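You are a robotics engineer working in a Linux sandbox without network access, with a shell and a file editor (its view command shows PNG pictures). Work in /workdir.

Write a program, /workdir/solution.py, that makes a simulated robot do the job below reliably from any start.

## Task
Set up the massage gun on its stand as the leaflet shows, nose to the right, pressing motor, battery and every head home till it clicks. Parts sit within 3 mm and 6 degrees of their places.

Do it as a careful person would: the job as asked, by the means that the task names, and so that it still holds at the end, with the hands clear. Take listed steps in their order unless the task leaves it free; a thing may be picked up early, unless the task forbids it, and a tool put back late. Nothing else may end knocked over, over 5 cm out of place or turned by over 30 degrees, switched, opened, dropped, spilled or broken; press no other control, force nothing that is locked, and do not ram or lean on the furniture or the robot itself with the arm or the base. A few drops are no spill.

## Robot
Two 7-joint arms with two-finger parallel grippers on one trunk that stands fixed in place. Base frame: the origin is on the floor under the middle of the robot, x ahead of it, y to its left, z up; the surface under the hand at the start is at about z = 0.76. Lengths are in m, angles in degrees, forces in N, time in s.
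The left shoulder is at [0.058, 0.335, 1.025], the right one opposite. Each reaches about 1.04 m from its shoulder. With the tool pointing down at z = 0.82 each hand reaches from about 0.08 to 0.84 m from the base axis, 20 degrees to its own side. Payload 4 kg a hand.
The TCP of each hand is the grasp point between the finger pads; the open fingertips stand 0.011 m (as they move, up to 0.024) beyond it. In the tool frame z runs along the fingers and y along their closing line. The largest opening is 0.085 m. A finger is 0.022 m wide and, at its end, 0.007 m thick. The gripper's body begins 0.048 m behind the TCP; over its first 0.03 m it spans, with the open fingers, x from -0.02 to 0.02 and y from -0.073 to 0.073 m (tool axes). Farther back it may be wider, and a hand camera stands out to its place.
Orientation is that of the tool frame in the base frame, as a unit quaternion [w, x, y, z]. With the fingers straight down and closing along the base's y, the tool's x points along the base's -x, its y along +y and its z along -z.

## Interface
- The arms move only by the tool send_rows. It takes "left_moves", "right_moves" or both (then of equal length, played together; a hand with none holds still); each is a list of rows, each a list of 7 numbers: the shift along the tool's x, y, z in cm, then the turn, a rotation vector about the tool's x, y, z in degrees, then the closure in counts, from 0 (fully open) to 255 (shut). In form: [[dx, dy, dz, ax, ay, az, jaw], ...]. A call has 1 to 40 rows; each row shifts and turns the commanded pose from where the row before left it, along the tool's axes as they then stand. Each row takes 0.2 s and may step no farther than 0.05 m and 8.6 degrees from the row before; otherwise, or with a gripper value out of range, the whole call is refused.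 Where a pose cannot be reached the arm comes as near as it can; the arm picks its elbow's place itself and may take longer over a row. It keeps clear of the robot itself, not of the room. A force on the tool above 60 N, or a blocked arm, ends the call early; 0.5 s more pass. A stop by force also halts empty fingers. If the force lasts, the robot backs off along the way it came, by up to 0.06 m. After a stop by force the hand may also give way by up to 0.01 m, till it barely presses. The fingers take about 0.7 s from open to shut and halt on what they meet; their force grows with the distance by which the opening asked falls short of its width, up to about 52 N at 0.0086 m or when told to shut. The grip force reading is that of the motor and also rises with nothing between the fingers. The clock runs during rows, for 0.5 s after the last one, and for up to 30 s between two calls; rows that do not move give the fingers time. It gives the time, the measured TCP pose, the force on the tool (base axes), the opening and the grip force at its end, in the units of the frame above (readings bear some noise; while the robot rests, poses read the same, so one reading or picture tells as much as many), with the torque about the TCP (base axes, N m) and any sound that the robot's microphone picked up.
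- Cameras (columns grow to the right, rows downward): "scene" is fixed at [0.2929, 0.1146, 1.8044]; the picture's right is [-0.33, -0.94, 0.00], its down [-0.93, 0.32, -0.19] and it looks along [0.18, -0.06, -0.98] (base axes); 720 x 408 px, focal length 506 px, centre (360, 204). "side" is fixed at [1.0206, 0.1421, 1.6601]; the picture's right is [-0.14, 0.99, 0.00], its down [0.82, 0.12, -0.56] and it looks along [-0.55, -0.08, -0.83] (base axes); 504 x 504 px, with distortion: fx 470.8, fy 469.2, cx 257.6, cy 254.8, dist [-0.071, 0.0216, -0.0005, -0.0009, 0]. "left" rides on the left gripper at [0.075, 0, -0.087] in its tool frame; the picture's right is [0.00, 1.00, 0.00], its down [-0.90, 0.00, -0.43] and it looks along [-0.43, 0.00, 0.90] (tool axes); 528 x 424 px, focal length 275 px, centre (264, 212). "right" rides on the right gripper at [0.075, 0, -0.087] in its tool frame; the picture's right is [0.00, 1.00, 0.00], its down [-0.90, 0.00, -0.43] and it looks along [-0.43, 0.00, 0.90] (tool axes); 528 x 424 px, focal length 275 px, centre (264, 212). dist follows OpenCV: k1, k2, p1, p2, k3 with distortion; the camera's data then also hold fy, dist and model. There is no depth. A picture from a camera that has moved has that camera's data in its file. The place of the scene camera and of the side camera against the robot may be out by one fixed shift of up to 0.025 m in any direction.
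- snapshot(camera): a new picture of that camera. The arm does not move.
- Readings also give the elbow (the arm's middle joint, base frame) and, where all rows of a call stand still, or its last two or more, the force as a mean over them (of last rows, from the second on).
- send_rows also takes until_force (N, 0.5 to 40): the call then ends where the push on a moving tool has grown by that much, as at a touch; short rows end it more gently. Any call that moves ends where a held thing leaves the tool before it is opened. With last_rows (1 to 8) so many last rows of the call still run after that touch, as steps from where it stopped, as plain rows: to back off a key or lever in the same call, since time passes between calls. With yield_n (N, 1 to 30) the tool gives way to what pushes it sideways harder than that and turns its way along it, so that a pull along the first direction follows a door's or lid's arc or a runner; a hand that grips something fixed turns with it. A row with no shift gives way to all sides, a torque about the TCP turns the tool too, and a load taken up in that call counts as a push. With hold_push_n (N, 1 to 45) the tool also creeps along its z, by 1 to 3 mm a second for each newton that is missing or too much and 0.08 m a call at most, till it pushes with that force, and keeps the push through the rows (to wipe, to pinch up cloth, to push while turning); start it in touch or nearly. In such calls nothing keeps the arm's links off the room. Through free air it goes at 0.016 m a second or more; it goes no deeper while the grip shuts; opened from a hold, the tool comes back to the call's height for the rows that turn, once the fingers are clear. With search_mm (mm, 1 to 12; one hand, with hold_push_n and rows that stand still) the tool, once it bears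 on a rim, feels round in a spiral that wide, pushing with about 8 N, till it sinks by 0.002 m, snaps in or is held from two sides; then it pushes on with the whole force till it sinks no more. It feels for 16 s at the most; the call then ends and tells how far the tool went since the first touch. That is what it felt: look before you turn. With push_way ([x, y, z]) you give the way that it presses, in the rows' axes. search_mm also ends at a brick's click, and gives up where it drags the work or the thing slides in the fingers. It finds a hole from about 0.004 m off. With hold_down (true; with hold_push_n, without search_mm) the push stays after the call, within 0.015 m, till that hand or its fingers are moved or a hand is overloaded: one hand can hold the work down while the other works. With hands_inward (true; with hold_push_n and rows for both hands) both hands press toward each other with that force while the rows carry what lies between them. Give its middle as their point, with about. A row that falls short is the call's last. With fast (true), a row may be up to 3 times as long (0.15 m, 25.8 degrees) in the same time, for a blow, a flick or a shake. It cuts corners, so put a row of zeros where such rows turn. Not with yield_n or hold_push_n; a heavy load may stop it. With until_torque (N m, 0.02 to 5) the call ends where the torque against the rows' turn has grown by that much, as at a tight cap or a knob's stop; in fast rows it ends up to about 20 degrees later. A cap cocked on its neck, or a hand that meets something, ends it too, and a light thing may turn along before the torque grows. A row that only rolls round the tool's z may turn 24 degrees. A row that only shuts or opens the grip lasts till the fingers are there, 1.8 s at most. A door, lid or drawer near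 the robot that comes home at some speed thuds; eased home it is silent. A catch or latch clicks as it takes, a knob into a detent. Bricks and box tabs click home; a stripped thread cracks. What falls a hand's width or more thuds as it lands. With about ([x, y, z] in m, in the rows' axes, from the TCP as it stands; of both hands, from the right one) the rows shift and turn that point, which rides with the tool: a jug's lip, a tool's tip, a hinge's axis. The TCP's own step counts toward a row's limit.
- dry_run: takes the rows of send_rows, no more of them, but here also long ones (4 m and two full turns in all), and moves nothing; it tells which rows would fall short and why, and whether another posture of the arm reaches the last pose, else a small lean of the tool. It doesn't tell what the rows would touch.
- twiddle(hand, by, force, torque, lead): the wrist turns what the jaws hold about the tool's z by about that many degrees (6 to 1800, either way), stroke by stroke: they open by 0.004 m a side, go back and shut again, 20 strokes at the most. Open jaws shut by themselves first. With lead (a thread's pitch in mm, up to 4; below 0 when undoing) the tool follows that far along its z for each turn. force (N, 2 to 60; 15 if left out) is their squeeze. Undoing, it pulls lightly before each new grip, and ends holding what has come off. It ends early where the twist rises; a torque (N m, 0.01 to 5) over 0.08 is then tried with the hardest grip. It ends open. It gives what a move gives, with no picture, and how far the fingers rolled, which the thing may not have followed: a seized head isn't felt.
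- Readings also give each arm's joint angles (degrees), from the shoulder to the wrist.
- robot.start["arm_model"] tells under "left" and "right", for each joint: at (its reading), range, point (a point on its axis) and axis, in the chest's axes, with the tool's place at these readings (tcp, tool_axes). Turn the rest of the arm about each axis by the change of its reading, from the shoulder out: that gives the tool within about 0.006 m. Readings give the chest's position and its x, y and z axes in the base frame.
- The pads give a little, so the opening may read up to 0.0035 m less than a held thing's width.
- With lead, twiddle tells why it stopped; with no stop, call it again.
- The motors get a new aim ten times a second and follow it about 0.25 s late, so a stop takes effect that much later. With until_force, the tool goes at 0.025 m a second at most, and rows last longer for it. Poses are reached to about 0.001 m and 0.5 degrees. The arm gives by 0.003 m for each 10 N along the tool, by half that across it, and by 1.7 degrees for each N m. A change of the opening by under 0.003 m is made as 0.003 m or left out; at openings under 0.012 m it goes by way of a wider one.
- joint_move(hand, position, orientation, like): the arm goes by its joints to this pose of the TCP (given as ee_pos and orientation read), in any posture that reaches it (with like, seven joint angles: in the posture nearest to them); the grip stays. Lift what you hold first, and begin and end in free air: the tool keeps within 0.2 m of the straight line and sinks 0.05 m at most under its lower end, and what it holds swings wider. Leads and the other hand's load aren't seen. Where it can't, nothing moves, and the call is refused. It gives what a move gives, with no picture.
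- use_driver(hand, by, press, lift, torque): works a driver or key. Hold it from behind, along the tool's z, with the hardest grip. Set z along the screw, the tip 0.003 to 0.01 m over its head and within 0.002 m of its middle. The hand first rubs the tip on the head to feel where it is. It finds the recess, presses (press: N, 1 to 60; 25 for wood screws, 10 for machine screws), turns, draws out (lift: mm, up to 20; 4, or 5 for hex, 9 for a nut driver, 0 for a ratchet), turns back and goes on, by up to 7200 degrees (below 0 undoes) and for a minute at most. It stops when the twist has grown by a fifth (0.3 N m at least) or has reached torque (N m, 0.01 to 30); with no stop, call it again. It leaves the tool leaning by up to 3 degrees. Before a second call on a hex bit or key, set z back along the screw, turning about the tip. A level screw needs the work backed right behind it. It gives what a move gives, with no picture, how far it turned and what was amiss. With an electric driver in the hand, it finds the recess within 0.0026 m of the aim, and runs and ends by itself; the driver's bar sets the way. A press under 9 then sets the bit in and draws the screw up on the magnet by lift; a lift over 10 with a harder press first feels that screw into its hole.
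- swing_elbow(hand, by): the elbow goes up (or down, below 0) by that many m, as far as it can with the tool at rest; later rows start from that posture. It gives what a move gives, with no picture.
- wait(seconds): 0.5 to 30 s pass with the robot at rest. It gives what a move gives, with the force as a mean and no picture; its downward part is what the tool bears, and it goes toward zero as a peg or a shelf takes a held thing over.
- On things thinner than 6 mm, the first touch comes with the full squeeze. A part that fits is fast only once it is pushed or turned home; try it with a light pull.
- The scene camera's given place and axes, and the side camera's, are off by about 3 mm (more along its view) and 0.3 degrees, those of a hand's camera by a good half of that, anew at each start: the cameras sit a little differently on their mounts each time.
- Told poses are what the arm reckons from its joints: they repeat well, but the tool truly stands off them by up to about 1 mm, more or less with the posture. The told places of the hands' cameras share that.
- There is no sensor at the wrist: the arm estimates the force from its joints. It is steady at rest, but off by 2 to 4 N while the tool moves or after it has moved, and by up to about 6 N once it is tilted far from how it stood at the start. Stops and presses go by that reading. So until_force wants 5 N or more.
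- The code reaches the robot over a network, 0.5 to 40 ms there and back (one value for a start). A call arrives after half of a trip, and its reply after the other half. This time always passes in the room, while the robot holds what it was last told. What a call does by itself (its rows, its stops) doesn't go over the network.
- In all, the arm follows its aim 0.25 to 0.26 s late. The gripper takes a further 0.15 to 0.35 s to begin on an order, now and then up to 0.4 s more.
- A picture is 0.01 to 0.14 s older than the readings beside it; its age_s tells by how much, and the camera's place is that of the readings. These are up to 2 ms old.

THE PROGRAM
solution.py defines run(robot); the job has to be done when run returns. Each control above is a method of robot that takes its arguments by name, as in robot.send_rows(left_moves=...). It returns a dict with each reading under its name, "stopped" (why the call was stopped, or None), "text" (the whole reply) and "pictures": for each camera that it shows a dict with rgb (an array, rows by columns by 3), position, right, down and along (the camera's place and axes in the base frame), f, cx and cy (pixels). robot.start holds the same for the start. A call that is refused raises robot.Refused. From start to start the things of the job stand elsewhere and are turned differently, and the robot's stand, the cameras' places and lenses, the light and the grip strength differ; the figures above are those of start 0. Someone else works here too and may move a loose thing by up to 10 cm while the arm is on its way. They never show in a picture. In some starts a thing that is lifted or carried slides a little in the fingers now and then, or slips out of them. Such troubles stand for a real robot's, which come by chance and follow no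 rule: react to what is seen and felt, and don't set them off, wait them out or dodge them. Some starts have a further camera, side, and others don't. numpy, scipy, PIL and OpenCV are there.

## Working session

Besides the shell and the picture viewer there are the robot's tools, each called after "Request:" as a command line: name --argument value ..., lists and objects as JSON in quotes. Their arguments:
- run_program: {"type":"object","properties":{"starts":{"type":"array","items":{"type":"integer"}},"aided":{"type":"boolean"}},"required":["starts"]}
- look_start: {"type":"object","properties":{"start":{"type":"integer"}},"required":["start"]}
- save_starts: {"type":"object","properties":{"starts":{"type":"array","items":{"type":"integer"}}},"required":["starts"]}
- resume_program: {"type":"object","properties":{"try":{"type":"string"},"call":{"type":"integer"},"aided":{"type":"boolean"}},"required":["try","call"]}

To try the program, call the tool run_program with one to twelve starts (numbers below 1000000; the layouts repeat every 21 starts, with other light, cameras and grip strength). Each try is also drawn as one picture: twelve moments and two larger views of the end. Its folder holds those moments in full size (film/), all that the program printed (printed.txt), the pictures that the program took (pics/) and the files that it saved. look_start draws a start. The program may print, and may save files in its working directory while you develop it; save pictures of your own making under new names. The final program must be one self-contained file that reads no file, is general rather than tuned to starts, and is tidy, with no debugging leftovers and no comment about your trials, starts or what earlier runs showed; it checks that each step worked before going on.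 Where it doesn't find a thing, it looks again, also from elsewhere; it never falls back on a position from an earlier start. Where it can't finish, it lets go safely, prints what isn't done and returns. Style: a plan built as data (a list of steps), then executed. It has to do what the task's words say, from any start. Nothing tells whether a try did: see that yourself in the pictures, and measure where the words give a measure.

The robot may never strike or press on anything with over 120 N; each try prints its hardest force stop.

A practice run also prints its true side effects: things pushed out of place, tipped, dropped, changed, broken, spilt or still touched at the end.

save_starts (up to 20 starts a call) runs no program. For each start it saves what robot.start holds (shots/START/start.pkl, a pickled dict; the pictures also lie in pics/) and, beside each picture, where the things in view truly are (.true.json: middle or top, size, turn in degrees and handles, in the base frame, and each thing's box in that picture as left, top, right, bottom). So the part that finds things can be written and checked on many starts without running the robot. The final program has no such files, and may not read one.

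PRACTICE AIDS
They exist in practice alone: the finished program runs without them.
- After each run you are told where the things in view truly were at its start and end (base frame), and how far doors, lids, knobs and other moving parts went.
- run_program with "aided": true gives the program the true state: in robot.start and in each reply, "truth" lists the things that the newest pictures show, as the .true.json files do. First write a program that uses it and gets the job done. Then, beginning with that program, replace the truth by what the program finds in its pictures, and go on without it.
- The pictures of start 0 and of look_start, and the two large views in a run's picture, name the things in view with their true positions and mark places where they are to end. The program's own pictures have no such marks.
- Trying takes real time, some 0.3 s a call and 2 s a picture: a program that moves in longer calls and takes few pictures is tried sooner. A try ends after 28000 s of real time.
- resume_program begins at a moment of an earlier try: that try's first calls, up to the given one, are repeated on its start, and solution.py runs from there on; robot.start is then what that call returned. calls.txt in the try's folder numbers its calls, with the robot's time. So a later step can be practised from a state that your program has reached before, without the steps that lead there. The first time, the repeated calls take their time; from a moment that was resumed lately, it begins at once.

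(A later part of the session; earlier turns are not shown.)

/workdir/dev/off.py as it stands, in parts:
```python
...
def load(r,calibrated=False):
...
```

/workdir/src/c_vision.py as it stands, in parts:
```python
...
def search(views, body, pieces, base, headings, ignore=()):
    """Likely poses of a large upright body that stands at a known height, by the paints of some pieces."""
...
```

View /workdir/runs/030_start871/film.png

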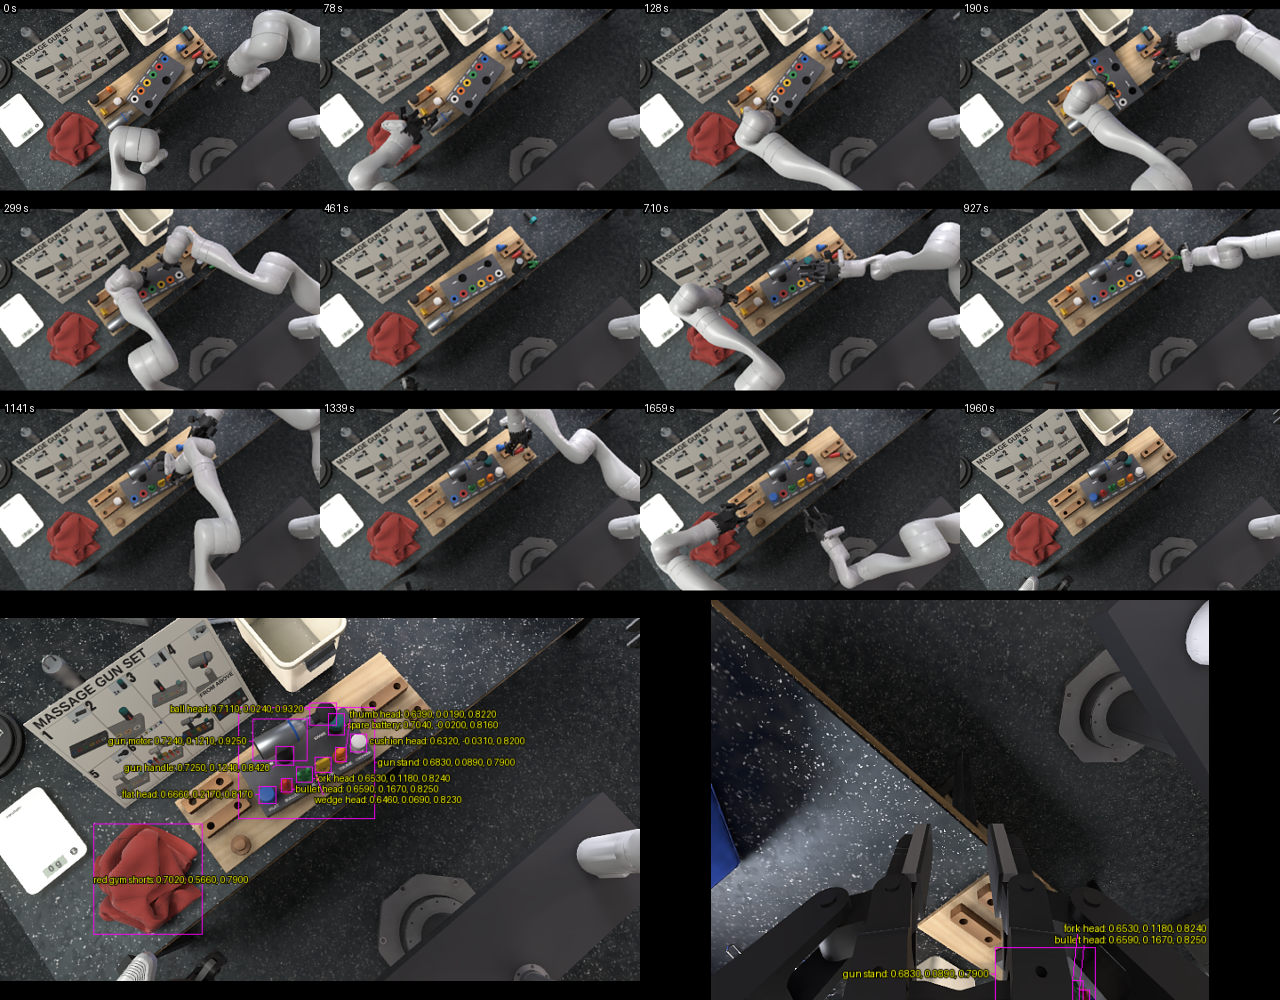

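```bash
cd /workdir; awk -F'[][ ]' '$2>=735' runs/030_start871/notes.txt | cut -c1-220 | head -70
```

```text
[750 1214s] measure cushion n2 q0.74 host0.66 chg 0.9mm 1.4deg off[1.5 -0.7 59.2] 1.3deg err[-0.0 -0.8 -0.8] t1/1
[755 1219s] measure cushion n2 q0.74 host0.65 chg 0.5mm 0.8deg off[-0.4 0.1 27.1] 0.7deg err[0.6 -0.1 0.1] t1/1
[757 1223s] enter cushion F2:11.8/[-0.3 -0.3]/0.1 True
[769 1232s] press cushion F4:11.9/[-0.3 -0.3]/0.1 | F8:11.7/[-0.2 -0.4]/0.1 | F10:11.1/[-0.2 -0.4]/0.1 | F7:5.6/[-0.0 -0.3]/0.1 | F12:5.6/[0.1 -0.5]/0.1 | F14:5.4/[0.1 -0.4]/0.2 | F18:4.9/[-0.2 -0.4]/0.2 | F22:4.6/[-0.2 
[772 1238s] install DONE cushion
[789 1264s] locate bullet q0.71 err[-0.1 -0.1 0.0] t92/92
[789 1264s] locate flat q0.70 err[-0.3 -0.6 0.3] t75/75
[789 1264s] next_move bullet DETOUR r4.2 p90 z37 w74+11
[796 1281s]    * send_rows 9  right hand out of reach, approached as far as the arm can: row 1 (row 1: joint 4, 6 at its end (1 is at the shoulder); short by 0.004 m and 1.0 degrees)
[796 1282s] MISS bullet off(tool) [-8.9 -0.5 -57.2] F [-1.3 -1.2 0.7] w85.2 z [-0.3 -0.0 -0.9] err[-0.4 -0.0 -0.1] t92/92
[799 1284s]    * send_rows 15  right hand out of reach, approached as far as the arm can: row 2 (row 2: joint 4, 6 at its end (1 is at the shoulder); short by 0.006 m and 1.0 degrees)
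[799 1285s] !! the fingers missed the bullet
[818 1315s] locate bullet q0.65 err[0.5 0.2 0.2] t92/92
[818 1315s] locate flat q0.46 err[0.3 -0.4 0.3] t75/75
[818 1315s] next_move bullet DETOUR r4.1 p90 z37 w74+11
[824 1328s]    * send_rows   right hand out of reach, approached as far as the arm can: row 5 (row 5: joint 4, 6 at its end (1 is at the shoulder); short by 0.003 m and 3.0 degrees)
[826 1334s] grasp bullet w74.1/74 err[-0.0 0.2 0.2] t92/93
[827 1334s]    * send_rows 25  right hand out of reach, approached as far as the arm can: row 11 (row 11: joint 4, 6 at its end (1 is at the shoulder); short by 0.007 m and 1.0 degrees)
[832 1345s]    * send_rows 15  right hand out of reach, approached as far as the arm can: row 7 (row 7: joint 4, 6 at its end (1 is at the shoulder); short by 0.006 m and 0.0 degrees)
[832 1348s] !! the bullet doesn't come free
[841 1359s] locate bullet q0.68 err[-1.1 0.2 -0.5] t92/92
[841 1359s] locate flat q0.72 err[-0.7 -0.1 -0.4] t75/75
[841 1359s] next_move bullet SHOVE r1.6 [3.5 -19.7 0.0] z[0.0 0.0 -1.0]
[860 1412s] locate bullet q0.60 err[0.3 -0.9 1.0] t92/92
[860 1412s] locate flat q0.52 err[0.2 -0.4 0.2] t74/75
[860 1412s] next_move NONE
[860 1412s] !! no grasp gets at the bullet
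[873 1432s] locate bullet q0.59 err[-0.2 -0.7 0.5] t92/92
[873 1432s] locate flat q0.60 err[-0.0 -0.3 0.3] t74/75
[873 1432s] next_move NONE
[873 1432s] !! no grasp gets at the bullet
[884 1447s] locate bullet q0.61 err[-0.1 -0.8 0.4] t92/92
[884 1447s] locate flat q0.60 err[0.2 -0.4 -0.0] t74/75
[884 1447s] next_move NONE
[884 1447s] !! no grasp gets at the bullet
[895 1461s] locate bullet q0.63 err[0.1 -0.8 0.5] t92/92
[895 1461s] locate flat q0.59 err[0.2 -0.5 0.0] t74/75
[895 1461s] next_move NONE
[895 1461s] !! no grasp gets at the bullet
[903 1470s] locate bullet q0.64 err[-0.6 -0.4 -0.6] t92/92
[903 1470s] locate flat q0.63 err[-0.2 -0.1 -0.7] t74/75
[903 1470s] next_move NONE
[903 1470s] !! no grasp gets at the bullet
[911 1480s] locate bullet q0.70 err[-1.0 -0.4 -0.7] t92/92
[911 1480s] locate flat q0.51 err[-0.5 -0.1 -0.6] t74/75
[911 1480s] next_move bullet SHOVE r3.4 [3.5 19.7 0.0] z[0.0 0.4 -0.9]
[919 1501s] !! no grasp gets at the bullet
[926 1507s] locate flat q0.80 err[-0.4 -0.5 -1.2] t74/75
[926 1507s] locate bullet q0.64 err[-1.6 -0.4 -0.8] t91/92
[926 1507s] next_move flat SHOVE r1.4 [32.9 -12.0 0.0] z[0.0 0.0 -1.0]
[931 1529s]    * send_rows 9 touch
[942 1547s] locate flat q0.73 err[-1.0 0.5 -0.7] t74/75
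[951 1557s] locate flat q0.72 err[-1.0 0.3 -0.8] t74/75
[951 1557s] locate bullet q0.59 err[-1.2 0.2 -0.1] t92/92
[951 1557s] next_move flat SHOVE r1.2 [20.0 0.0 0.0] z[0.0 0.0 -1.0]
[965 1595s] locate flat q0.82 err[-0.3 -0.4 -1.0] t74/75
[965 1595s] locate bullet q0.73 err[-0.7 0.2 -0.5] t92/92
[965 1595s] next_move flat direct r2.4 p90 z48 w38+12
[973 1607s] grasp flat w37.1/38 err[-1.3 0.5 -1.1] t74/75
[991 1634s] measure flat n2 q0.37 host0.52 chg 1.5mm 2.9deg off[-0.6 0.2 58.9] 2.8deg err[-0.4 -0.4 -0.3] t3/3
[996 1639s] measure flat n2 q0.32 host0.55 chg 1.5mm 0.8deg off[-0.9 -0.3 27.4] 0.8deg err[-0.0 -0.5 0.0] t1/2
[998 1643s] enter flat F3:7.0/[-0.3 -0.0]/0.5 True
[1008 1651s] press flat F5:7.0/[-0.1 -0.3]/0.2 | F9:7.0/[-0.1 -0.1]/0.4 | F12:6.8/[-0.2 -0.0]/0.4 | F15:5.9/[-0.3 -0.0]/0.6 | F18:5.4/[-0.4 0.0]/0.7 | F20:5.1/[-0.0 -0.1]/0.9 | F22:4.2/[0.1 -0.3]/1.2 | F24:4.0/[0.5 -0.5]
[1011 1657s] install DONE flat
[1025 1673s] verify battery:1.6mm 0.6deg handle:2.8mm 0.5deg motor:2.0mm 1.0deg ball:1.0mm 0.2deg fork:1.3mm 0.7deg wedge:0.8mm 2.8deg thumb:1.6mm 2.7deg cushion:1.3mm 0.3deg flat:1.4mm 1.2deg
[1041 1696s] locate bullet q0.60 err[-0.6 -0.0 0.5] t92/92
[1041 1696s] next_move bullet SHOVE r2.1 [-6.1 34.5 0.0] z[0.4 0.0 -0.9]
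[1063 1753s] locate bullet q0.61 err[0.2 1.1 -0.1] t91/92
[1063 1753s] next_move bullet SHOVE r1.9 [-15.3 12.9 0.0] z[0.3 0.3 -0.9]
[1086 1817s] locate bullet q0.74 err[0.1 -0.2 -0.0] t92/92
```

```bash
cd /workdir; awk -F'[][ ]' '$2>=1086' runs/030_start871/notes.txt | cut -c1-160 | head -20; cat src/e_grasp.py
```

```text
[1086 1817s] locate bullet q0.74 err[0.1 -0.2 -0.0] t92/92
[1086 1817s] next_move bullet direct r3.2 p75 z45 w22+12
[1098 1843s] grasp bullet w22.1/22 err[0.7 0.2 -0.3] t92/92
[1118 1874s] measure bullet n2 q0.47 host0.45 chg 1.8mm 1.9deg off[2.0 2.7 60.2] 2.0deg err[-0.6 -0.2 -0.2] t2/2
[1123 1878s] measure bullet n2 q0.48 host0.27 chg 0.6mm 0.9deg off[-1.2 0.5 27.7] 1.0deg err[-0.1 0.8 0.2] t1/1
[1125 1883s] enter bullet F4:5.1/[-0.0 0.5]/0.6 True
[1130 1887s] press bullet F8:5.3/[0.3 0.2]/0.3 | F10:5.1/[0.1 0.3]/0.5 | F14:4.5/[-0.2 0.3]/0.7 | F12:0.6/[-0.1 0.1]/0.6 click | F3:0.7/[0.1 -0.2]/0.2 True
[1133 1893s] install DONE bullet
[1144 1909s] grasp motor w51.7/52 err[0.6 1.9 2.4] t0/0
[1145 1910s] steady left
[1172 1954s] verify battery:0.8mm 0.2deg handle:1.9mm 0.6deg motor:2.4mm 0.7deg ball:0.4mm 1.2deg fork:0.3mm 0.7deg wedge:0.6mm 1.1deg thumb:0.9mm 3.9deg cushio
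# -------------------------------------------------------- choosing a grasp

BITES = {0.014: 0.0, 0.009: 0.12, 0.005: 0.35, 0.002: 0.7}
OPENINGS = {0.02: 0.0, 0.012: 0.25, 0.007: 0.7}
RELEASE = 0.005
BACK_OFF, SHORT_RUN_UP = 0.06, 0.035
EASY, HARD = 2.7, 5.0

Style = namedtuple("Style", "grips usable width cost firm")
Move = namedtuple("Move", "cost name side grip width opening run_up lift goal")
Shove = namedtuple("Shove", "cost name side tool offset")
# The tool's poses with the tips of the shut fingers at the origin.
POKES = np.array([frame(direction(azimuth, lean - 90), direction(heading, 0), 0) @ shift(-fingertip(0) * Z)
                  for azimuth, lean in [(0, 0), *itertools.product(range(0, 360, 45), (22, 38))]
                  for heading in range(0, 360, 30)])
POKE_RISES = (-0.003, 0.003, 0.008)


@functools.lru_cache(maxsize=None)
def styles(name):
    """The ways to hold a part. Each has the tool's pose in the part for every turn about its axis."""
    part = [Body(name, part_solids(name), np.eye(4))]
    found = []
    for spot in PARTS[name].holds:
        for tilt, bite in itertools.product(spot.tilts, BITES):
            grip = spot.pose @ turn(Y, 180 + tilt) @ shift((bite - fingertip(spot.width)) * Z)
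            grips = np.array([turn(Z, angle) @ grip for angle in spot.spins])
            tested = grips if PARTS[name].symmetry else grips[:1]
            usable = np.min([hand_clearance(part, tested @ shift(error * MM), spot.width + 2 * MM, MM)
                             for error in (X + Z, Z - X)], axis=0) > 0.3 * MM
            if usable.any():
                cost = spot.cost + BITES[bite] + 0.2 * (min(abs(tilt), 90) / 55) ** 2
                found.append(Style(grips, usable, spot.width, cost, spot.firm))
    return sorted(found, key=lambda style: style.cost)


def backed_off(tools, up, distance=BACK_OFF):
    """Tool poses drawn back between the fingers' own way and `up`, with no sideways shift."""
    closing = tools[..., :3, 1]
    way = up - closing * np.sum(up * closing, -1, keepdims=True) - tools[..., :3, 2]
    backed = tools.copy()
    backed[..., :3, 3] += distance * unit(way)
    return backed


def is_seated(part, bodies):
    """Whether a part reaches into a hole or over a peg, so that it only comes off along its axis."""
    return clearance(bodies, moved(part.pose, [0, 0, 0.002])[None], 0.005) < -0.005


def lift_for(part, bodies):
    """The shift that frees a part."""
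    if is_seated(part, bodies):
        return BACK_OFF * part.pose[:3, 2]
    ways = np.array([Z] + [direction(azimuth, 65) for azimuth in range(0, 360, 45)])
    shares = np.array([0.012, 0.025, 0.04, 0.06])
    points = moved(part.pose, part.corners) + (ways[:, None] * shares[:, None])[:, :, None]
    room = np.minimum(clearance(bodies, points), 0.2 * shares).sum(1)
    return BACK_OFF * ways[np.argmax(room + 0.001 * ways[:, 2])]


def tightness(room, least):
    return np.where(room < least, np.inf, 1.5 * np.maximum(0, 1 - room / 0.008) ** 2)


class Planner:
    """Finds the hand and the grasp by which a part gets from where it is to a goal."""

    def __init__(self, rig, part, without=(), besides=()):
        self.rig, self.part = rig, part
        self.bodies = rig.things((part.name, *without)) + list(besides)
        self.lift = lift_for(part, self.bodies)
        self.picks = {}

    def strains(self, *tool_stacks):
        """For each side: postures for the first poses, and the worst strain over all the nearby ones."""
        found = {}
        for side, arm in self.rig.arms.items():
            postures, strain = arm.postures(np.concatenate(tool_stacks))
            count = len(tool_stacks[0])
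            found[side] = postures[:count], 0.5 * strain.reshape(len(tool_stacks), count, -1).max(0)
        return found

    def room(self, room, checks):
        """Brings each grip's room down to the least around the hand at (poses, opening) pairs."""
        room = np.array(room, float)
        for tools, width in checks:
            live = room > 0
            if live.any():
                room[live] = np.minimum(room[live], hand_clearance(self.bodies, tools[live], width, 0.01))
        return room

    def first_sieve(self, tools, width):
        """Full room for the poses that the fingers fit into and that don't point up, none for the others."""
        fits = tools[:, 2, 2] < 0.2
        if fits.any():
            fits[fits] = clearance(self.bodies, moved(tools[fits], hand_model(round(width / MM))[1][::4]), MM) > 0
        return np.where(fits, 0.01, 0)

    def pick(self, index):
        """For one style: the openings and run-ups to come with, and each side's postures and costs."""
        if index not in self.picks:
            style = styles(self.part.name)[index]
            tools = self.part.pose @ style.grips
            above, lifted = backed_off(tools, Z), shift(self.lift) @ tools
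            openings = np.minimum(style.width + np.array(list(OPENINGS)), WIDEST)
            shut = self.room(self.first_sieve(tools, style.width) * style.usable,
                             [(shift(share * self.lift) @ tools, style.width) for share in (0, 0.3, 0.6)])
            shut[self.room(0.01 * (shut > 0), [(lifted, style.width)]) < 0.004] = 0
            cramped = self.room(0.01 * (shut > 0), [(above, openings[0])]) < 0.004
            near = self.room(0.01 * (shut > 0) * cramped, [(backed_off(tools, Z, SHORT_RUN_UP), openings[1])])
            shut[cramped & (near < 0.004)] = 0
            costs = np.array([cost + 0.8 * cramped + tightness(self.room(shut, [
                (backed_off(tools, Z, back), opening) for back in (0, 0.012, 0.03)]), 0.0008)
                for opening, cost in zip(openings, OPENINGS.values())])
            strains = self.strains(tools, above, lifted) if np.isfinite(costs).any() else {}
            self.picks[index] = (openings[costs.argmin(0)], np.where(cramped, SHORT_RUN_UP, BACK_OFF)), {
                side: (postures, strain + costs.min(0)[:, None] + 0.3 * self.rig.effort(side, postures))
                for side, (postures, strain) in strains.items() if np.isfinite(strain + costs.min(0)[:, None]).any()}
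        return self.picks[index]

    def put(self, grips, width, goal, up, slack=0.0):
        """For each side, the postures and costs of setting the part down at the goal with some grips."""
        tools, width = shift(slack * up) @ goal @ grips, width - slack
        hover, away = shift(BACK_OFF * up) @ tools, backed_off(tools, up)
        loose = min(width + RELEASE, WIDEST)
        room = self.room(self.first_sieve(tools, width),
                         [(backed_off(tools, up, back), loose) for back in (0, 0.012, 0.03)]
                         + [(shift(rise * up) @ tools, width) for rise in (0.012, 0.03)])
        room[self.room(0.01 * (room > 0), [(hover, width), (away, loose)]) < 0.005] = 0
        strains = self.strains(hover, tools, away) if room.max() > 0 else {}
        return {side: (postures, strain + tightness(room, 0.0003)[:, None])
                for side, (postures, strain) in strains.items()}

    def best(self, goal, up, sides=SIDES, avoid=(), firm=True):
        """The cheapest move to the goal, or to a pose that looks the same; None if there is none."""
        symmetry = PARTS[self.part.name].symmetry
        best = None
        for index, style in enumerate(styles(self.part.name)):
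            if best and style.cost + 0.5 > best.cost:
                break
            (openings, run_ups), picks = self.pick(index)
            able = [side for side in sides if side in picks and (style.firm or not firm)]
            puts = self.put(style.grips, style.width, goal, up) if able else {}
            if not puts:
                continue
            count = len(style.grips)
            apart = (np.arange(count)[:, None] - np.arange(count)) * 360 / count
            mismatch = np.where(apart % symmetry == 0, 0, np.inf) if symmetry else np.zeros_like(apart)
            tools = self.part.pose @ style.grips
            for tried in avoid:
                mismatch[np.abs(tools - tried)[:, :3, :3].max((1, 2)) < 0.1] += 0.7
            for side in able:
                (start, start_cost), (end, end_cost) = (
                    (postures[np.arange(count), costs.argmin(1)], costs.min(1))
                    for postures, costs in (picks[side], puts[side]))
                costs = (style.cost + start_cost[:, None] + end_cost + mismatch
                         + 0.8 * self.rig.effort(side, end, start[:, None]))
                i, j = np.unravel_index(costs.argmin(), costs.shape)
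                if costs[i, j] < (best.cost if best else np.inf):
                    best = Move(costs[i, j], self.part.name, side, style.grips[i], style.width, openings[i],
                                run_ups[i], self.lift, goal @ style.grips[j] @ inverse(style.grips[i]))
        return best

    def setting(self, side, goal, up):
        """The handiest tool pose that sets the held part down at the goal or one alike; None if there is none."""
        grip = inverse(self.rig.loads[side].pose)
        grips = np.array([turn(Z, angle) @ grip for angle in range(0, 360, PARTS[self.part.name].symmetry or 15)])
        puts = self.put(grips, self.rig.width(side), goal, up, slack=1.5 * MM)
        if not puts:
            return None
        postures, costs = puts[side]
        costs = (costs + 0.5 * self.rig.effort(side, postures)).min(1)
        return goal @ grips[costs.argmin()] if np.isfinite(costs.min()) else None

    def pick_cost(self):
        """What the easiest grasp costs, wherever the part is to go."""
        least = np.inf
        for index, style in enumerate(styles(self.part.name)):
            if style.cost < least:
                least = min([least, *(style.cost + costs.min() for _, costs in self.pick(index)[1].values())])
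        return least

    def poke(self, offset):
        """The handiest way for shut fingers to push the part by an offset; None if there is none."""
        spots = moved(self.part.pose, np.array([PARTS[self.part.name].patch, (0, 0, 22)]) * MM)
        aims = [(spot + rise * Z, cost + 30 * rise) for spot, cost in zip(spots, (0, 1)) for rise in POKE_RISES]
        tools = np.concatenate([shift(aim) @ POKES for aim, _ in aims])
        extras = np.concatenate([cost + 0.4 * (POKES[:, 2, 2] > -0.9) for _, cost in aims])
        meets = touches = hand_clearance([self.part], tools, 0, MM) < -0.004
        for _ in range(16):
            tools[touches, :3, 3] -= 0.004 * unit(offset)
            touches = np.minimum(*(hand_clearance([self.part], backed_off(tools, Z, back), 0, 0.003)
                                   for back in (0, 0.015))) < 0.002
        room = self.room(0.01 * (meets & ~touches), [(shift(share * offset) @ backed_off(tools, Z, back), 0)
                                                     for share in (0, 0.5, 1) for back in (0, 0.02, BACK_OFF)])
        strains = self.strains(tools, backed_off(tools, Z), shift(offset) @ tools) if room.max() > 0 else {}
        costs = {side: (strain + 0.3 * self.rig.effort(side, postures)).min(1) + tightness(room, 0.001) + extras
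                 for side, (postures, strain) in strains.items()}
        return cheapest(Shove(cost.min(), self.part.name, side, tools[cost.argmin()], offset)
                        for side, cost in costs.items() if np.isfinite(cost.min()))

    def shove(self, misses):
        """A push that brings a part out of a tight corner; None if no push makes it much easier to take."""
        board, present = self.rig.world["board"], self.pick_cost() + 0.6 * misses
        if present < 2.2 or self.part.pose[2, 2] > 0.9:
            return None
        points = moved(self.part.pose, self.part.corners) + 0.003 * Z
        walls = [holders(board) if body is board else body for body in self.bodies[1:]]
        offsets = [length * direction(azimuth, 0) for azimuth in range(0, 360, 20) for length in (0.02, 0.035, 0.06)]
        least = min(0, clearance(self.bodies, points[None])[0]) - MM
        offsets = [offset for offset in offsets if moved(inverse(board.pose), self.part.centre() + offset)[1] > -0.12
                   and clearance(self.bodies, points + np.linspace(0.2, 1, 5)[:, None, None] * offset).min() > least]
        offsets.sort(key=lambda way: 0.15 * np.linalg.norm(way) - clearance(walls, (points + way)[None], 0.025)[0])
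        shoves = []
        for poke in itertools.islice(filter(None, map(self.poke, offsets)), 6):
            after = Planner(self.rig, self.part.at(shift(poke.offset) @ self.part.pose)).pick_cost()
            shoves += [poke._replace(cost=after + 0.4 * poke.cost)] if after < present - 1 else []
        return cheapest(shoves)

    def rests(self, makeshift=False):
        """Poses in which the part can be left in the open, the handiest first; makeshift ones needn't last."""
        name, board = self.part.name, self.rig.world["board"]
        floors = [body for body in self.bodies if body.name in ("board", "stand")]
        rim = np.array([0.04 * direction(azimuth, 0) for azimuth in range(0, 360, 45)])
        spots = []
        for u, v in itertools.product(range(-220, 500, 20), range(-60, 81, 20)):
            spot = ground(moved(board.pose, [u * MM, v * MM, 0.1]), floors)
            room = clearance(self.bodies[1:], spot + np.array([rim + 0.02 * Z, rim + 0.12 * Z]), 0.06)
            level = all(abs(ground(spot + offset + 0.1 * Z, floors)[2] - spot[2]) < MM for offset in rim)
            if level and spot[2] < board.pose[2, 3] + 0.02 and room.min() > 0:
                spots.append((np.linalg.norm(spot - self.part.centre()) - 6 * room.sum(), *spot))
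        chosen = []
        for _, *spot in sorted(spots):
            if all(np.linalg.norm(np.subtract(spot, earlier)) > 0.1 for earlier in chosen):
                chosen.append(spot)
        upright = [np.eye(4)] if name in WELLS and self.part.pose[2, 2] > 0.9 else []
        attitudes = upright + [turn(Z, heading + 90) @ PARTS[name].rests[0] for heading in (180, 225, 135, 270, 90)]
        if makeshift:
            attitudes = [turn(Z, angle) @ attitude for angle in (0, 45, -45, 90, -90)
                         for attitude in (pose_of(self.part.pose[:3, :3], 0), np.eye(4))]
        for spot, attitude in itertools.product(chosen[:3], attitudes):
            foot = [*moved(attitude, self.part.middle)[:2], moved(attitude, self.part.corners)[:, 2].min()]
            yield shift(np.subtract(spot, foot)) @ attitude

    def detour(self, sides, avoid):
        """The cheapest move to a rest in the open from which the part gets to its place."""
        best, feasible = None, 0
        for rest in self.rests() if np.isfinite(self.pick_cost()) else []:
            first = self.best(rest, Z, SIDES, avoid, firm=False)
            if first is None or best and first.cost > best.cost:
                continue
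            place = place_of(self.part.name, self.rig.world)
            second = Planner(self.rig, self.part.at(rest)).best(place, place[:3, 2], sides) if sides else first
            feasible += second is not None
            cost = first.cost + (second.cost if second else 10)
            if best is None or cost < best.cost:
                best = first._replace(cost=cost)
            if feasible == 3 or second and second.cost < 1.2:
                break
        return best


def cheapest(moves):
    return min((move for move in moves if move), key=lambda move: move.cost, default=None)


def next_move(rig, name, sides, loose, avoid):
    """What to move next to get a part to its place, and whether that move takes it there.

    It is the part itself, if need be after a shove or by way of a rest in the open, or a loose one that is in the way.
    """
    part, place = rig.world[name], place_of(name, rig.world)

    def options(planner):
        direct = planner.best(place, place[:3, 2], sides, avoid)
        return direct, planner.detour(sides, avoid) if direct is None or direct.cost > EASY else None

    planner = Planner(rig, part)
    direct, detour = options(planner)
    move = cheapest([direct, detour and detour._replace(cost=detour.cost + 0.3)])
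    if move is None or move.cost > HARD:
        for blocker in (rig.world[other_name] for other_name in loose if other_name != name):
            if np.linalg.norm(blocker.centre() - part.centre()) < 0.13:
                freed = cheapest(options(Planner(rig, part, [blocker.name])))
                aside = freed and Planner(rig, blocker).detour((), avoid)
                move = cheapest([move, aside and aside._replace(cost=aside.cost + freed.cost)])
    if move is None or move.cost > EASY and move.name == name:
        move = planner.shove(len(avoid)) or move
    return move, move is not None and move is direct
```

```bash
cd /workdir; sed -n '/^class Arm/,$p' src/a_geometry.py src/b_models.py | sed -n 1,140p; cat dev/off.py; cat dev/t53.py
```

```text
class Arm:
    """The kinematics of one arm; postures are joint angles in radians."""

    def __init__(self, model, chest):
        self.rest = np.radians(model["at"])
        self.limits = np.radians(model["range"])
        self.pivots = np.array(model["point"]) + chest
        self.axes = unit(model["axis"])
        self.tool = pose_of(Rotation.from_matrix(np.transpose(model["tool_axes"])).as_matrix(),
                            np.array(model["tcp"]) + chest)
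        tools, pivots, axes = self.forward(np.zeros((1, 7)))
        self.signs = np.sign(axes[0].sum(1))
        self.upright = tools[0, :3, :3]
        self.shoulder = pivots[0, 1]
        self.upper, self.fore = np.linalg.norm(pivots[0, [3, 5]] - pivots[0, [1, 3]], axis=1)

    def forward(self, postures):
        """Tool poses, and each joint's pivot and axis, for a stack of postures."""
        pose = np.tile(np.eye(4), (len(postures), 1, 1))
        pivots, axes = [], []
        for i in range(7):
            pivots.append(pose[:, :3, :3] @ self.pivots[i] + pose[:, :3, 3])
            axes.append(pose[:, :3, :3] @ self.axes[i])
            joint = np.tile(np.eye(4), (len(postures), 1, 1))
            joint[:, :3, :3] = spin(self.axes[i], postures[:, i] - self.rest[i])
            joint[:, :3, 3] = self.pivots[i] - joint[:, :3, :3] @ self.pivots[i]
            pose = pose @ joint
        return pose @ self.tool, np.stack(pivots, 1), np.stack(axes, 1)

    def postures(self, tools):
        """Rough postures for a stack of tool poses, by elbow place and flip, and their strain."""
        swivels = np.radians(np.arange(-75, 76, 15))
        span = tools[:, :3, 3] - WRIST_TO_TCP * tools[:, :3, 2] - self.shoulder
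        length = np.linalg.norm(span, axis=1)[:, None, None]
        along = span[:, None] / length
        across = unit(np.cross(along, Z) + 1e-9)
        outward = np.cos(swivels)[:, None] * np.cross(across, along) + np.sin(swivels)[:, None] * across
        cosine = np.clip((length ** 2 + self.upper ** 2 - self.fore ** 2) / (2 * length * self.upper), -1, 1)
        upper = cosine * along + np.sqrt(1 - cosine ** 2) * outward
        a1, a2 = np.arctan2(upper[..., 1], upper[..., 0]), np.arccos(np.clip(upper[..., 2], -1, 1))
        rotation = spin(Z, a1) @ spin(Y, a2)
        fore = np.einsum("nkij,nki->nkj", rotation, unit(span[:, None] - self.upper * upper))
        a3, a4 = np.arctan2(fore[..., 1], fore[..., 0]), np.arccos(np.clip(fore[..., 2], -1, 1))
        rotation = rotation @ spin(Z, a3) @ spin(Y, a4)
        wrist = rotation.swapaxes(-1, -2) @ (tools[:, :3, :3] @ self.upright.T)[:, None]
        angles = np.stack([a1, a2, a3, a4, np.arctan2(wrist[..., 1, 2], wrist[..., 0, 2]),
                           np.arccos(np.clip(wrist[..., 2, 2], -1, 1)),
                           np.arctan2(wrist[..., 2, 1], -wrist[..., 2, 0])], axis=-1)
        flipped = angles * [1, 1, 1, 1, 1, -1, 1] + np.pi * np.array([0, 0, 0, 0, 1, 0, 1])
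        postures = (np.concatenate([angles, flipped], axis=1) * self.signs + np.pi) % (2 * np.pi) - np.pi
        room = np.degrees(np.minimum(postures - self.limits[:, 0], self.limits[:, 1] - postures))
        room[..., 3] -= 8
        strain = (np.maximum(0, 1 - room / 30) ** 2).sum(-1) * 2 + 0.4 * np.tile(swivels, 2) ** 2
        strain += np.maximum(0, 1 - np.abs(np.degrees(postures[..., 5])) / 20)
        return postures, np.where(room.min(-1) > 6, strain, np.inf)

    def solve(self, tool, posture):
        """The posture near the given one that reaches a tool pose exactly, or None."""
        for _ in range(30):
            reached, pivots, axes = (v[0] for v in self.forward(posture[None]))
            error = np.r_[tool[:3, 3] - reached[:3, 3], 0.3 * twist_of(tool @ inverse(reached))[3:]]
            if np.linalg.norm(error) < 1e-4:
                return posture
            jacobian = np.vstack([np.cross(axes, reached[:3, 3] - pivots).T, 0.3 * axes.T])
            step = jacobian.T @ np.linalg.solve(jacobian @ jacobian.T + 1e-5 * np.eye(6), error)
            posture = np.clip(posture + step * min(1, 0.25 / np.abs(step).max()),
                              self.limits[:, 0] + 0.04, self.limits[:, 1] - 0.04)
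        return None

    def bones(self, postures):
        """Points along the middle of the upper arm and the forearm."""
        pivots = self.forward(postures)[1]
        share = np.linspace(0, 1, 9)[:, None]
        return np.concatenate([pivots[:, [a]] * (1 - share) + pivots[:, [b]] * share
                               for a, b in ((1, 3), (3, 5))], axis=1)[:, 3:]

    def links(self, posture):
        """The upper arm and the forearm as bodies."""
        pivots = self.forward(posture[None])[1][0]
        links = []
        for start, end in ((pivots[1], pivots[3]), (pivots[3], pivots[5])):
            length = np.linalg.norm(end - start) / MM
            tube = lathe([(35, -55), (60, -25), (60, length + 25), (35, length + 55)], sides=8)
            links.append(Body("arm", [tube], frame(end - start, Y + 0.01 * X, start)))
        return links


# offline helpers: loads the modules, logs and draws overlays
import sys,pickle,glob,time;sys.path[:0]=['/workdir','/workdir/dev']
for _f in sorted(glob.glob('/workdir/src/[a-z]_*.py')): exec(compile(open(_f).read(),_f,'exec'))
np.set_printoptions(precision=2,suppress=True,linewidth=200)
TN={'battery':'spare battery','handle':'gun handle','motor':'gun motor','stand':'gun stand','board':'drying board','box':'A-marked box','leaflet':'massage gun leaflet',**{n:n+' head' for n in list(HEADS)+['ball']}}
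def solids_of(n): return SCENERY[n][0] if n in SCENERY else part_solids(n)
def rundir(r):
    return r if '/' in str(r) else sorted(glob.glob(f'/workdir/runs/010_start{r}'))[-1] if isinstance(r,int) else '/workdir/runs/'+r
def load(r,calibrated=False):
    d=rundir(r);L=pickle.load(open(d+'/log.pkl','rb'))
    class R: start=L['start']
    rig=Rig(R);V=[]
    if calibrated:
        for h,(m,g) in L['worlds'][-1]['lenses'].items(): rig.lenses[h].mount,rig.lenses[h].gains=m,g
    files=sorted((f for f in glob.glob(d+'/pics/*.png') or glob.glob(d.replace('/runs/','/keep/')+'/pics/*.png') if not f.split('/')[-1].startswith('000')),key=lambda f:int(f.split('/')[-1].split('_')[0]))
    files=files if len(files)==len(L['log']) else [None]*len(L['log'])
    for l,f in zip(L['log'],files):
        if l['side']=='scene': continue
        rig.now=l['now'];pic=dict(l['pic'],rgb=cv2.imread(f)[:,:,::-1] if f else np.zeros((424,528,3),np.uint8))
        v=View(pic,rig.lenses[l['side']],rig.in_sight(l['side']));v.tag=l['tag'];v.side=l['side'];v.l=l;V.append(v)
    rig.now=L['start']
    return rig,V,L
def setworld(rig,w):
    rig.world.clear()
    for n,p in w['world'].items():
        if n.startswith('heap'):
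            if 'heaps' in w: rig.world[n]=Body(n,[Solid(w['heaps'][n]*1000)],p)
        elif n in TN: rig.world[n]=Body(n,solids_of(n),p)
def err(b,T):
    t=T.get(TN.get(b.name))
    if t is None: return ''
    c=moved(b.pose,[0.003,0,0.033]) if b.name=='motor' else b.centre()
    return f"err{(c-t['centre'])*1000} tilt{angle_between(b.pose[:3,2],Z):.1f}/{t['tilt']}"
def draw(view,bodies,others=(),centre=None,half=70,zoom=4,reach=0.002,gam=0.7):
    c=view.project(bodies[0].centre() if centre is None else centre).round().astype(int)
    M=np.array([[zoom,0,(half-c[0])*zoom],[0,zoom,(half-c[1])*zoom]],float)
    im=cv2.warpAffine((view.rgb[:,:,::-1]**gam*255).astype(np.uint8),M,(int(2*half*zoom),)*2,flags=cv2.INTER_CUBIC)
    for b in bodies:
        e=find_edges(b,view,[o for o in list(others)+list(bodies) if o is not b],reach)
        px=view.project(e.points)
        for p,n,o,w in zip(px,e.normals,e.offsets,e.weights):
            cv2.circle(im,tuple((M@[*p,1]).round().astype(int).tolist()),1,(255,0,255),-1)
            if w>0.15: cv2.circle(im,tuple((M@[*(p+n*o),1]).round().astype(int).tolist()),1,(0,255,0),-1)
    return im
def sheet(ims,cols,name='a'):
    ims=list(ims)+[np.zeros_like(ims[0])]*(-len(ims)%cols)
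    cv2.imwrite(f'/workdir/v/{name}.png',np.vstack([np.hstack(ims[i:i+cols]) for i in range(0,len(ims),cols)]))
def yaw(P): return np.degrees(np.arctan2(P[1,0],P[0,0]))
class Kin:
    """kinematic stand-in: joint_move only"""
    class Refused(Exception): pass
    def __init__(s,rig,pic=None): s.rig=rig;s.moves=[];s.pic=pic
    def joint_move(s,hand,position,orientation,like):
        n=dict(s.rig.now);s.moves.append((hand,np.abs(np.array(like)-n[hand+'_joint angles']).max().round()))
        n.update({hand+'_joint angles':like,hand+'_ee_pos':position,hand+'_orientation':orientation,'stopped':None,'text':''});return n
    def wait(s,seconds): return dict(s.rig.now,text='')
    def snapshot(s,camera):
        T=s.rig.tool(camera)@CAMERA_MOUNT
        return {'pictures':{camera:dict(rgb=np.zeros((424,528,3),np.uint8),f=275,cx=264,cy=212,position=T[:3,3],right=T[:3,0],down=T[:3,1],along=T[:3,2])}}
def at_view(rig,v,L):
    rig.now=v.l['now'];setworld(rig,dict(v.l,heaps=L['worlds'][0]['heaps']));rig.loads={h:Body(n,solids_of(n),p) for h,(n,p) in v.l['loads'].items()}
    rig.aims={h:rig.tool(h) for h in SIDES};v.robot_parts=rig.in_sight(v.side);rig.robot=Kin(rig)
def job_at(rig):
    j=Job.__new__(Job);j.rig=rig;j.world=rig.world;j.eyes=Eyes(rig);j.failed_grips=[];j.doubted={};j.outdated=False;j.homed=set();j.offers=0;return j

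def at_world(rig,w):
    rig.now=w['now'];setworld(rig,w);rig.loads={h:Body(n,solids_of(n),p) for h,(n,p) in w.get('loads',{}).items()}
    rig.aims={h:rig.tool(h) for h in SIDES};rig.robot=Kin(rig)
exec(open('/workdir/dev/off.py').read())
rig,V,L=load(sys.argv[1],True)
w=[w for w in L['worlds'] if 'no grasp' in w['tag']][0];at_world(rig,w)
p=Planner(rig,rig.world["battery"])
for az in range(0,360,30):
    o=0.035*direction(az,0);k=p.poke(o);print(az,k and (round(k.cost,1),k.tool[:3,2],k.tool[:3,3],round(Planner(rig,p.part.at(shift(o)@p.part.pose)).pick_cost(),1)))
```

```bash
cd /workdir; cat > dev/t55.py <<'P'
exec(open('/workdir/dev/off.py').read())
L=pickle.load(open('runs/030_start871/log.pkl','rb'))
print(np.array(L['start']['arm_model']['right']['range']).T)
for l in L['log']:
    if 780<l['call']<835: print(l['call'],l['tag'],l['side'],np.array(l['now'][l['side']+'_joint angles']),np.array(l['now'][l['side']+'_ee_pos']))
for w in L['worlds']:
    if 780<w['call']<865: print(w['call'],w['tag'],np.array(w['now']['right_joint angles']),np.array(w['now']['right_ee_pos']))
P
OMP_NUM_THREADS=1 python3 dev/t55.py; grep -c 'out of reach' runs/0{28,29,30}_*/notes.txt | grep -v ':0'; grep -h 'out of reach' runs/0{2[0-9],30}_*/notes.txt runs/02*/notes.txt 2>/dev/null | cut -c1-220 | sort -u | head -30
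```

```text
[[-175. -126. -175.    2. -175. -117. -175.]
 [ 175.  126.  175.  145.  175.  117.  175.]]
782 inspect bullet left [  47.4   56.7    1.3   50.4   10.    54.1 -114.4] [ 0.61 -0.19  0.88]
789 inspect bullet right [ -1.   40.9  -0.3  85.8 -34.3  50.7 -40.3] [ 0.63 -0.2   0.88]
794 grasp  right [ 14.4  57.6   0.3  48.6  -0.5  80.9 -18.7] [ 0.66 -0.17  0.86]
810 inspect bullet left [  42.7   55.6   17.2   53.4  -30.5   52.7 -141. ] [ 0.64 -0.16  0.88]
818 inspect bullet right [-20.   48.8 -39.   80.1   9.4  52.4 -15. ] [ 0.62 -0.21  0.87]
823 grasp  right [  7.5  53.8 -17.8  58.8  15.9  71.3 -28.3] [ 0.66 -0.17  0.86]
799 trouble the fingers missed the bullet [  12.5   81.7 -119.5    3.2  113.4  117.2  -22.4] [ 0.67 -0.17  0.86]
832 trouble the bullet doesn't come free [ 12.6  82.   41.5   1.4 -46.6 118.  -17.7] [ 0.66 -0.18  0.83]
860 trouble no grasp gets at the bullet [-24.8  11.7   0.7  83.5  -0.1  84.9 -49.6] [ 0.42 -0.5   1.1 ]
runs/030_start871/notes.txt:5
[45 106s]    * send_rows   right hand out of reach, approached as far as the arm can: row 4 (row 4: joint 4 at its end (1 is at the shoulder); short by 0.003 m and 2.0 degrees)
[46 108s]    * send_rows 9  right hand out of reach, approached as far as the arm can: row 7 (row 7: joint 4 at its end (1 is at the shoulder); short by 0.005 m and 1.0 degrees)
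[49 112s]    * send_rows 15  right hand out of reach, approached as far as the arm can: row 4 (row 4: joint 4 at its end (1 is at the shoulder); short by 0.006 m and 0.0 degrees)
[796 1281s]    * send_rows 9  right hand out of reach, approached as far as the arm can: row 1 (row 1: joint 4, 6 at its end (1 is at the shoulder); short by 0.004 m and 1.0 degrees)
[799 1284s]    * send_rows 15  right hand out of reach, approached as far as the arm can: row 2 (row 2: joint 4, 6 at its end (1 is at the shoulder); short by 0.006 m and 1.0 degrees)
[824 1328s]    * send_rows   right hand out of reach, approached as far as the arm can: row 5 (row 5: joint 4, 6 at its end (1 is at the shoulder); short by 0.003 m and 3.0 degrees)
[827 1334s]    * send_rows 25  right hand out of reach, approached as far as the arm can: row 11 (row 11: joint 4, 6 at its end (1 is at the shoulder); short by 0.007 m and 1.0 degrees)
[832 1345s]    * send_rows 15  right hand out of reach, approached as far as the arm can: row 7 (row 7: joint 4, 6 at its end (1 is at the shoulder); short by 0.006 m and 0.0 degrees)
```

```bash
cd /workdir; for fn in settled nearest_alike leeway fit locate place_of; do python3 - $fn <<'P'
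import sys,re,glob
for f in sorted(glob.glob('src/*.py')):
    s=open(f).read()
    m=re.search(r'^def '+sys.argv[1]+r'\(.*?(?=^\S)',s+'\nX',re.S|re.M)
    if m: print(m.group(0).rstrip()+'\n')
P
done; grep -n '^PARTS' -A42 src/b_models.py
```

```text
def settled(part):
    """A part and its leeway for a fit; one that stands about upright is taken to stand quite so."""
    if part.pose[2, 2] < 0.98:
        return part, FREE
    return part.at(frame(Z, part.pose[:3, 0], part.centre()) @ shift(-part.middle)), UPRIGHT

def nearest_alike(goal, part):
    """Of the poses that look the same as the goal, the one nearest to the part's."""
    symmetry = PARTS[part.name].symmetry
    if not symmetry:
        return frame(goal[:3, 2], part.pose[:3, 0], goal[:3, 3])
    return max((goal @ turn(Z, angle) for angle in range(0, 360, symmetry)),
               key=lambda pose: pose[:3, 0] @ part.pose[:3, 0])

def leeway(millimetres, degrees):
    """How far a pose may be out, along and about its own axes."""
    return np.diag(np.r_[np.broadcast_to(millimetres, 3) * MM, np.radians(np.broadcast_to(degrees, 3))])

def fit(guesses, views, others, reaches, calibrate=False):
    """Moves bodies, each given with its leeway, till their outlines lie on the pictures' edges.

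    The views may shift a little too; with `calibrate`, so may the cameras on their mounts.
    """
    bodies = [body for body, _ in guesses]
    lenses = list(dict.fromkeys(view.lens for view in views)) if calibrate else []
    scales = block_diag(*[give for _, give in guesses], *[ARM_ERROR] * len(views), *[MOUNT_ERROR] * len(lenses))
    state = np.zeros((len(scales) // 6, 6))
    first_view, first_lens = len(bodies), len(bodies) + len(views)
    for i, lens in enumerate(lenses):
        state[first_lens + i] = twist_of(lens.mount)
    for view in views:
        view.error = np.eye(4)
    for reach in reaches:
        rows, offsets, weights, tolerances, evidence = [], [], [], [], [[] for _ in bodies]
        for (b, body), (v, view) in itertools.product(enumerate(bodies), enumerate(views)):
            edges = find_edges(body, view, others + bodies[:b] + bodies[b + 1:], reach)
            local = moved(inverse(view.pose), edges.points)
            slant = -np.sum(edges.normals * local[:, :2], axis=1) / local[:, 2]
            gradient = np.c_[edges.normals, slant] * view.focal / local[:, 2:]
            own = gradient @ view.pose[:3, :3].T @ body.pose[:3, :3]
            row = np.zeros((len(local), len(state), 6))
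            row[:, b] = np.c_[own, np.cross(moved(inverse(body.pose), edges.points) - body.middle, own)]
            row[:, first_view + v] = -np.c_[gradient, np.cross(local, gradient)]
            if calibrate:
                row[:, first_lens + lenses.index(view.lens)] = row[:, first_view + v]
            rows.append(row.reshape(len(local), state.size) @ scales)
            offsets.append(edges.offsets)
            weights.append(edges.weights)
            tolerances.append(np.maximum(0.5, reach * view.focal / local[:, 2] / 4))
            evidence[b] += list(edges.evidence)
        rows, offsets, weights, tolerances = map(np.concatenate, (rows, offsets, weights, tolerances))
        step = np.zeros(state.size)
        for widen in (3, 2, 1, 1):
            trust = weights / (1 + ((offsets - rows @ step) / (widen * tolerances)) ** 2) / (2 * tolerances) ** 2
            step = np.linalg.solve(rows.T * trust @ rows + np.eye(state.size),
                                   rows.T * trust @ offsets - np.linalg.solve(scales, state.ravel()))
        step = (scales @ step).reshape(-1, 6)
        state += step
        bodies = [body.at(body.pose @ shift(body.middle) @ twist(change) @ shift(-body.middle))
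                  for body, change in zip(bodies, step)]
        for view, error in zip(views, state[first_view:]):
            view.error = twist(error)
        for lens, mount in zip(lenses, state[first_lens:]):
            lens.mount = twist(mount)
    return [Fit(body, np.sum(found), np.sum(found) / max(len(found), 25)) for body, found in zip(bodies, evidence)]

def locate(part, views, known, near=None):
    """The best fit of a part: tried where it was, in the holders, and wherever its paint shows."""
    kind = PARTS[part.name]
    patch = np.array(kind.patch) * MM
    seats = seats_of(part.name, known)
    standing = [turn(Z, angle) for angle in range(0, kind.symmetry or 1, 45)]

    def as_before():
        return [] if part.pose is None else [settled(part)]

    def in_holders():
        return [(part.at(seat @ attitude), UPRIGHT) for seat in seats for attitude in standing]

    def standing_free():
        foot = patch[2] - part.solids[0].centre[2] if part.name in WELLS else 0
        points = sightings(views, kind.paint, TABLE_Z + patch[2] + np.arange(0, 0.05, 0.007), known, near, foot)
        feet = [point - patch[2] * Z for point in points] + [ground(point, known) for point in points if foot]
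        return [(part.at(shift(point) @ attitude), UPRIGHT if i >= len(points) else FREE)
                for i, point in enumerate(feet) for attitude in standing]

    def fallen_over(attitudes=kind.rests, count=None):
        points = sightings(views, kind.paint, TABLE_Z + np.arange(0.012, 0.085, 0.009), known, near)
        return [(part.at(shift(point) @ turn(Z, heading) @ attitude @ shift(-patch)), FREE)
                for point in points[:count] for heading in range(0, 360, 30) for attitude in attitudes]

    def leaning():
        return fallen_over([turn(X, tilt) @ spun for tilt in (50, 90, 125) for spun in standing[::2]], 1)

    def judge(found):
        doubt = np.clip((misfit(found.body, known, seats) - 0.004) / 0.008, 0, 1)
        if part.name in ("ball", "handle"):
            doubt += np.clip((speckled(found.body, views) - 0.015) / 0.02, 0, 1.5)
        return Fit(found.body, *(value - doubt * abs(value) for value in found[1:]))

    best = None
    for stage in (as_before, in_holders, standing_free, fallen_over, leaning):
        guesses = [(guess, give) for guess, give in stage() if clearance(known, guess.centre()[None]) > 0
                   and (near is None or np.linalg.norm(guess.centre() - near) < NEARBY)]
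        found = best_fit(guesses, views, known, judge=judge)
        if found and (best is None or found.evidence > best.evidence):
            best = found
        enough = FAIR if stage in (as_before, in_holders) and kind.paint in DULL else CERTAIN
        if best and best.quality > enough:
            break
    return best

def place_of(name, world):
    """The pose in which a part belongs."""
    host, depth = world[SOCKETS[name][0]].pose, SOCKETS[name][1]
    if name == "motor":
        return frame(host[:3, 2], world["stand"].pose[:3, 0], moved(host, SHOULDER * MM * Z))
    if name == "ball":
        return host @ shift((np.array(NOSE) - depth * X) * MM) @ ALONG_X
    x, y = RINGS[name] if name in RINGS else WELLS[name][:2]
    return host @ shift(np.array([x, y, STAND_HEIGHT - depth]) * MM)

116:PARTS = {
117-    "battery": Kind("teal", (0, 0, 61), 0, [turn(X, 90)],
118-                    [hold(56, ANY_WAY, 37.8), hold(44, ANY_WAY, 37.8), hold(30, FINE_WAY, 37.8),
119-                     hold(14, FINE_WAY, 37.8, 0.4), *by_faces(0, 71.6, 0.6)]),
120-    "handle": Kind("silver", (0, 0, 121), 0, [turn(X, 90)],
121-                   [hold(96, ANY_WAY, 41.6), hold(75, ANY_WAY, 41.6), hold(40, ANY_WAY, 41.6, 0.3)]),
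122-    "motor": Kind("silver", (5, 0, 45), 360, [turn(X, 102), turn(X, -102)],
123-                  [hold(40, THIN_WAY, 52, abs(roll) / 80, roll) for roll in (0, 15, -15, 30, -30, 60, -60, 90, -90)]),
124-    "ball": Kind("black", (0, 0, 53), 0, [turn(X, 73)], [hold(53, ANY_WAY, 45.6), *NECK]),
125-    "flat": Kind("blue", (0, 0, 44), 0, [turn(X, 75)],
126-                 [hold(48, ANY_WAY, 37.8), *NECK, *by_faces(0, 55.8, 0.6)]),
127-    "bullet": Kind("red", (0, 0, 44), 0, [turn(X, 92)],
128-                   [hold(46, ANY_WAY, 22), hold(40, ANY_WAY, 24, 0.2), hold(52, ANY_WAY, 22, 0.3),
129-                    *NECK, *by_faces(0, 73.8, 0.9)]),
130-    "fork": Kind("green", (0, 0, 42), 180, [turn(X, 100), turn(X, 76)],
131-                 [hold(50, WIDE_WAY, 35.6), hold(42, WIDE_WAY, 35.6, 0.1), hold(60, WIDE_WAY, 35, 0.2),
132-                  hold(46, THIN_WAY, 17.6, 0.4), *NECK, *by_faces(0, 70.6, 1.0, THIN_WAY, (0, 15, -15))]),
133-    "wedge": Kind("yellow", (0, 0, 44), 180, [turn(X, 103)],
134-                  [hold(48, WIDE_WAY, 34), hold(56, WIDE_WAY, 34, 0.1), hold(31, THIN_WAY, 24, 0.6), *NECK]),
135-    "thumb": Kind("orange", (0, 0, 44), 180, [turn(X, 93)],
136-                  [hold(50, THIN_WAY, 21.3), hold(50, WIDE_WAY, 28, 0.4), *NECK, *by_faces(0, 68, 0.9)]),
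137-    "cushion": Kind("white", (0, 0, 48), 0, [turn(X, 90)], [hold(47, ANY_WAY, 36), *NECK, *by_faces(0, 64, 0.6)]),
138-}
139-# What each part goes into or onto, and how deep in mm.
140-SOCKETS = {"battery": ("stand", 26), "handle": ("stand", 26), "motor": ("handle", 12), "ball": ("motor", 18),
141-           **{name: ("stand", 18) for name in HEADS}}
142-
143-
144-def place_of(name, world):
145-    """The pose in which a part belongs."""
146-    host, depth = world[SOCKETS[name][0]].pose, SOCKETS[name][1]
147-    if name == "motor":
148-        return frame(host[:3, 2], world["stand"].pose[:3, 0], moved(host, SHOULDER * MM * Z))
149-    if name == "ball":
150-        return host @ shift((np.array(NOSE) - depth * X) * MM) @ ALONG_X
151-    x, y = RINGS[name] if name in RINGS else WELLS[name][:2]
152-    return host @ shift(np.array([x, y, STAND_HEIGHT - depth]) * MM)
153-
154-
155-def nearest_alike(goal, part):
156-    """Of the poses that look the same as the goal, the one nearest to the part's."""
157-    symmetry = PARTS[part.name].symmetry
158-    if not symmetry:
```

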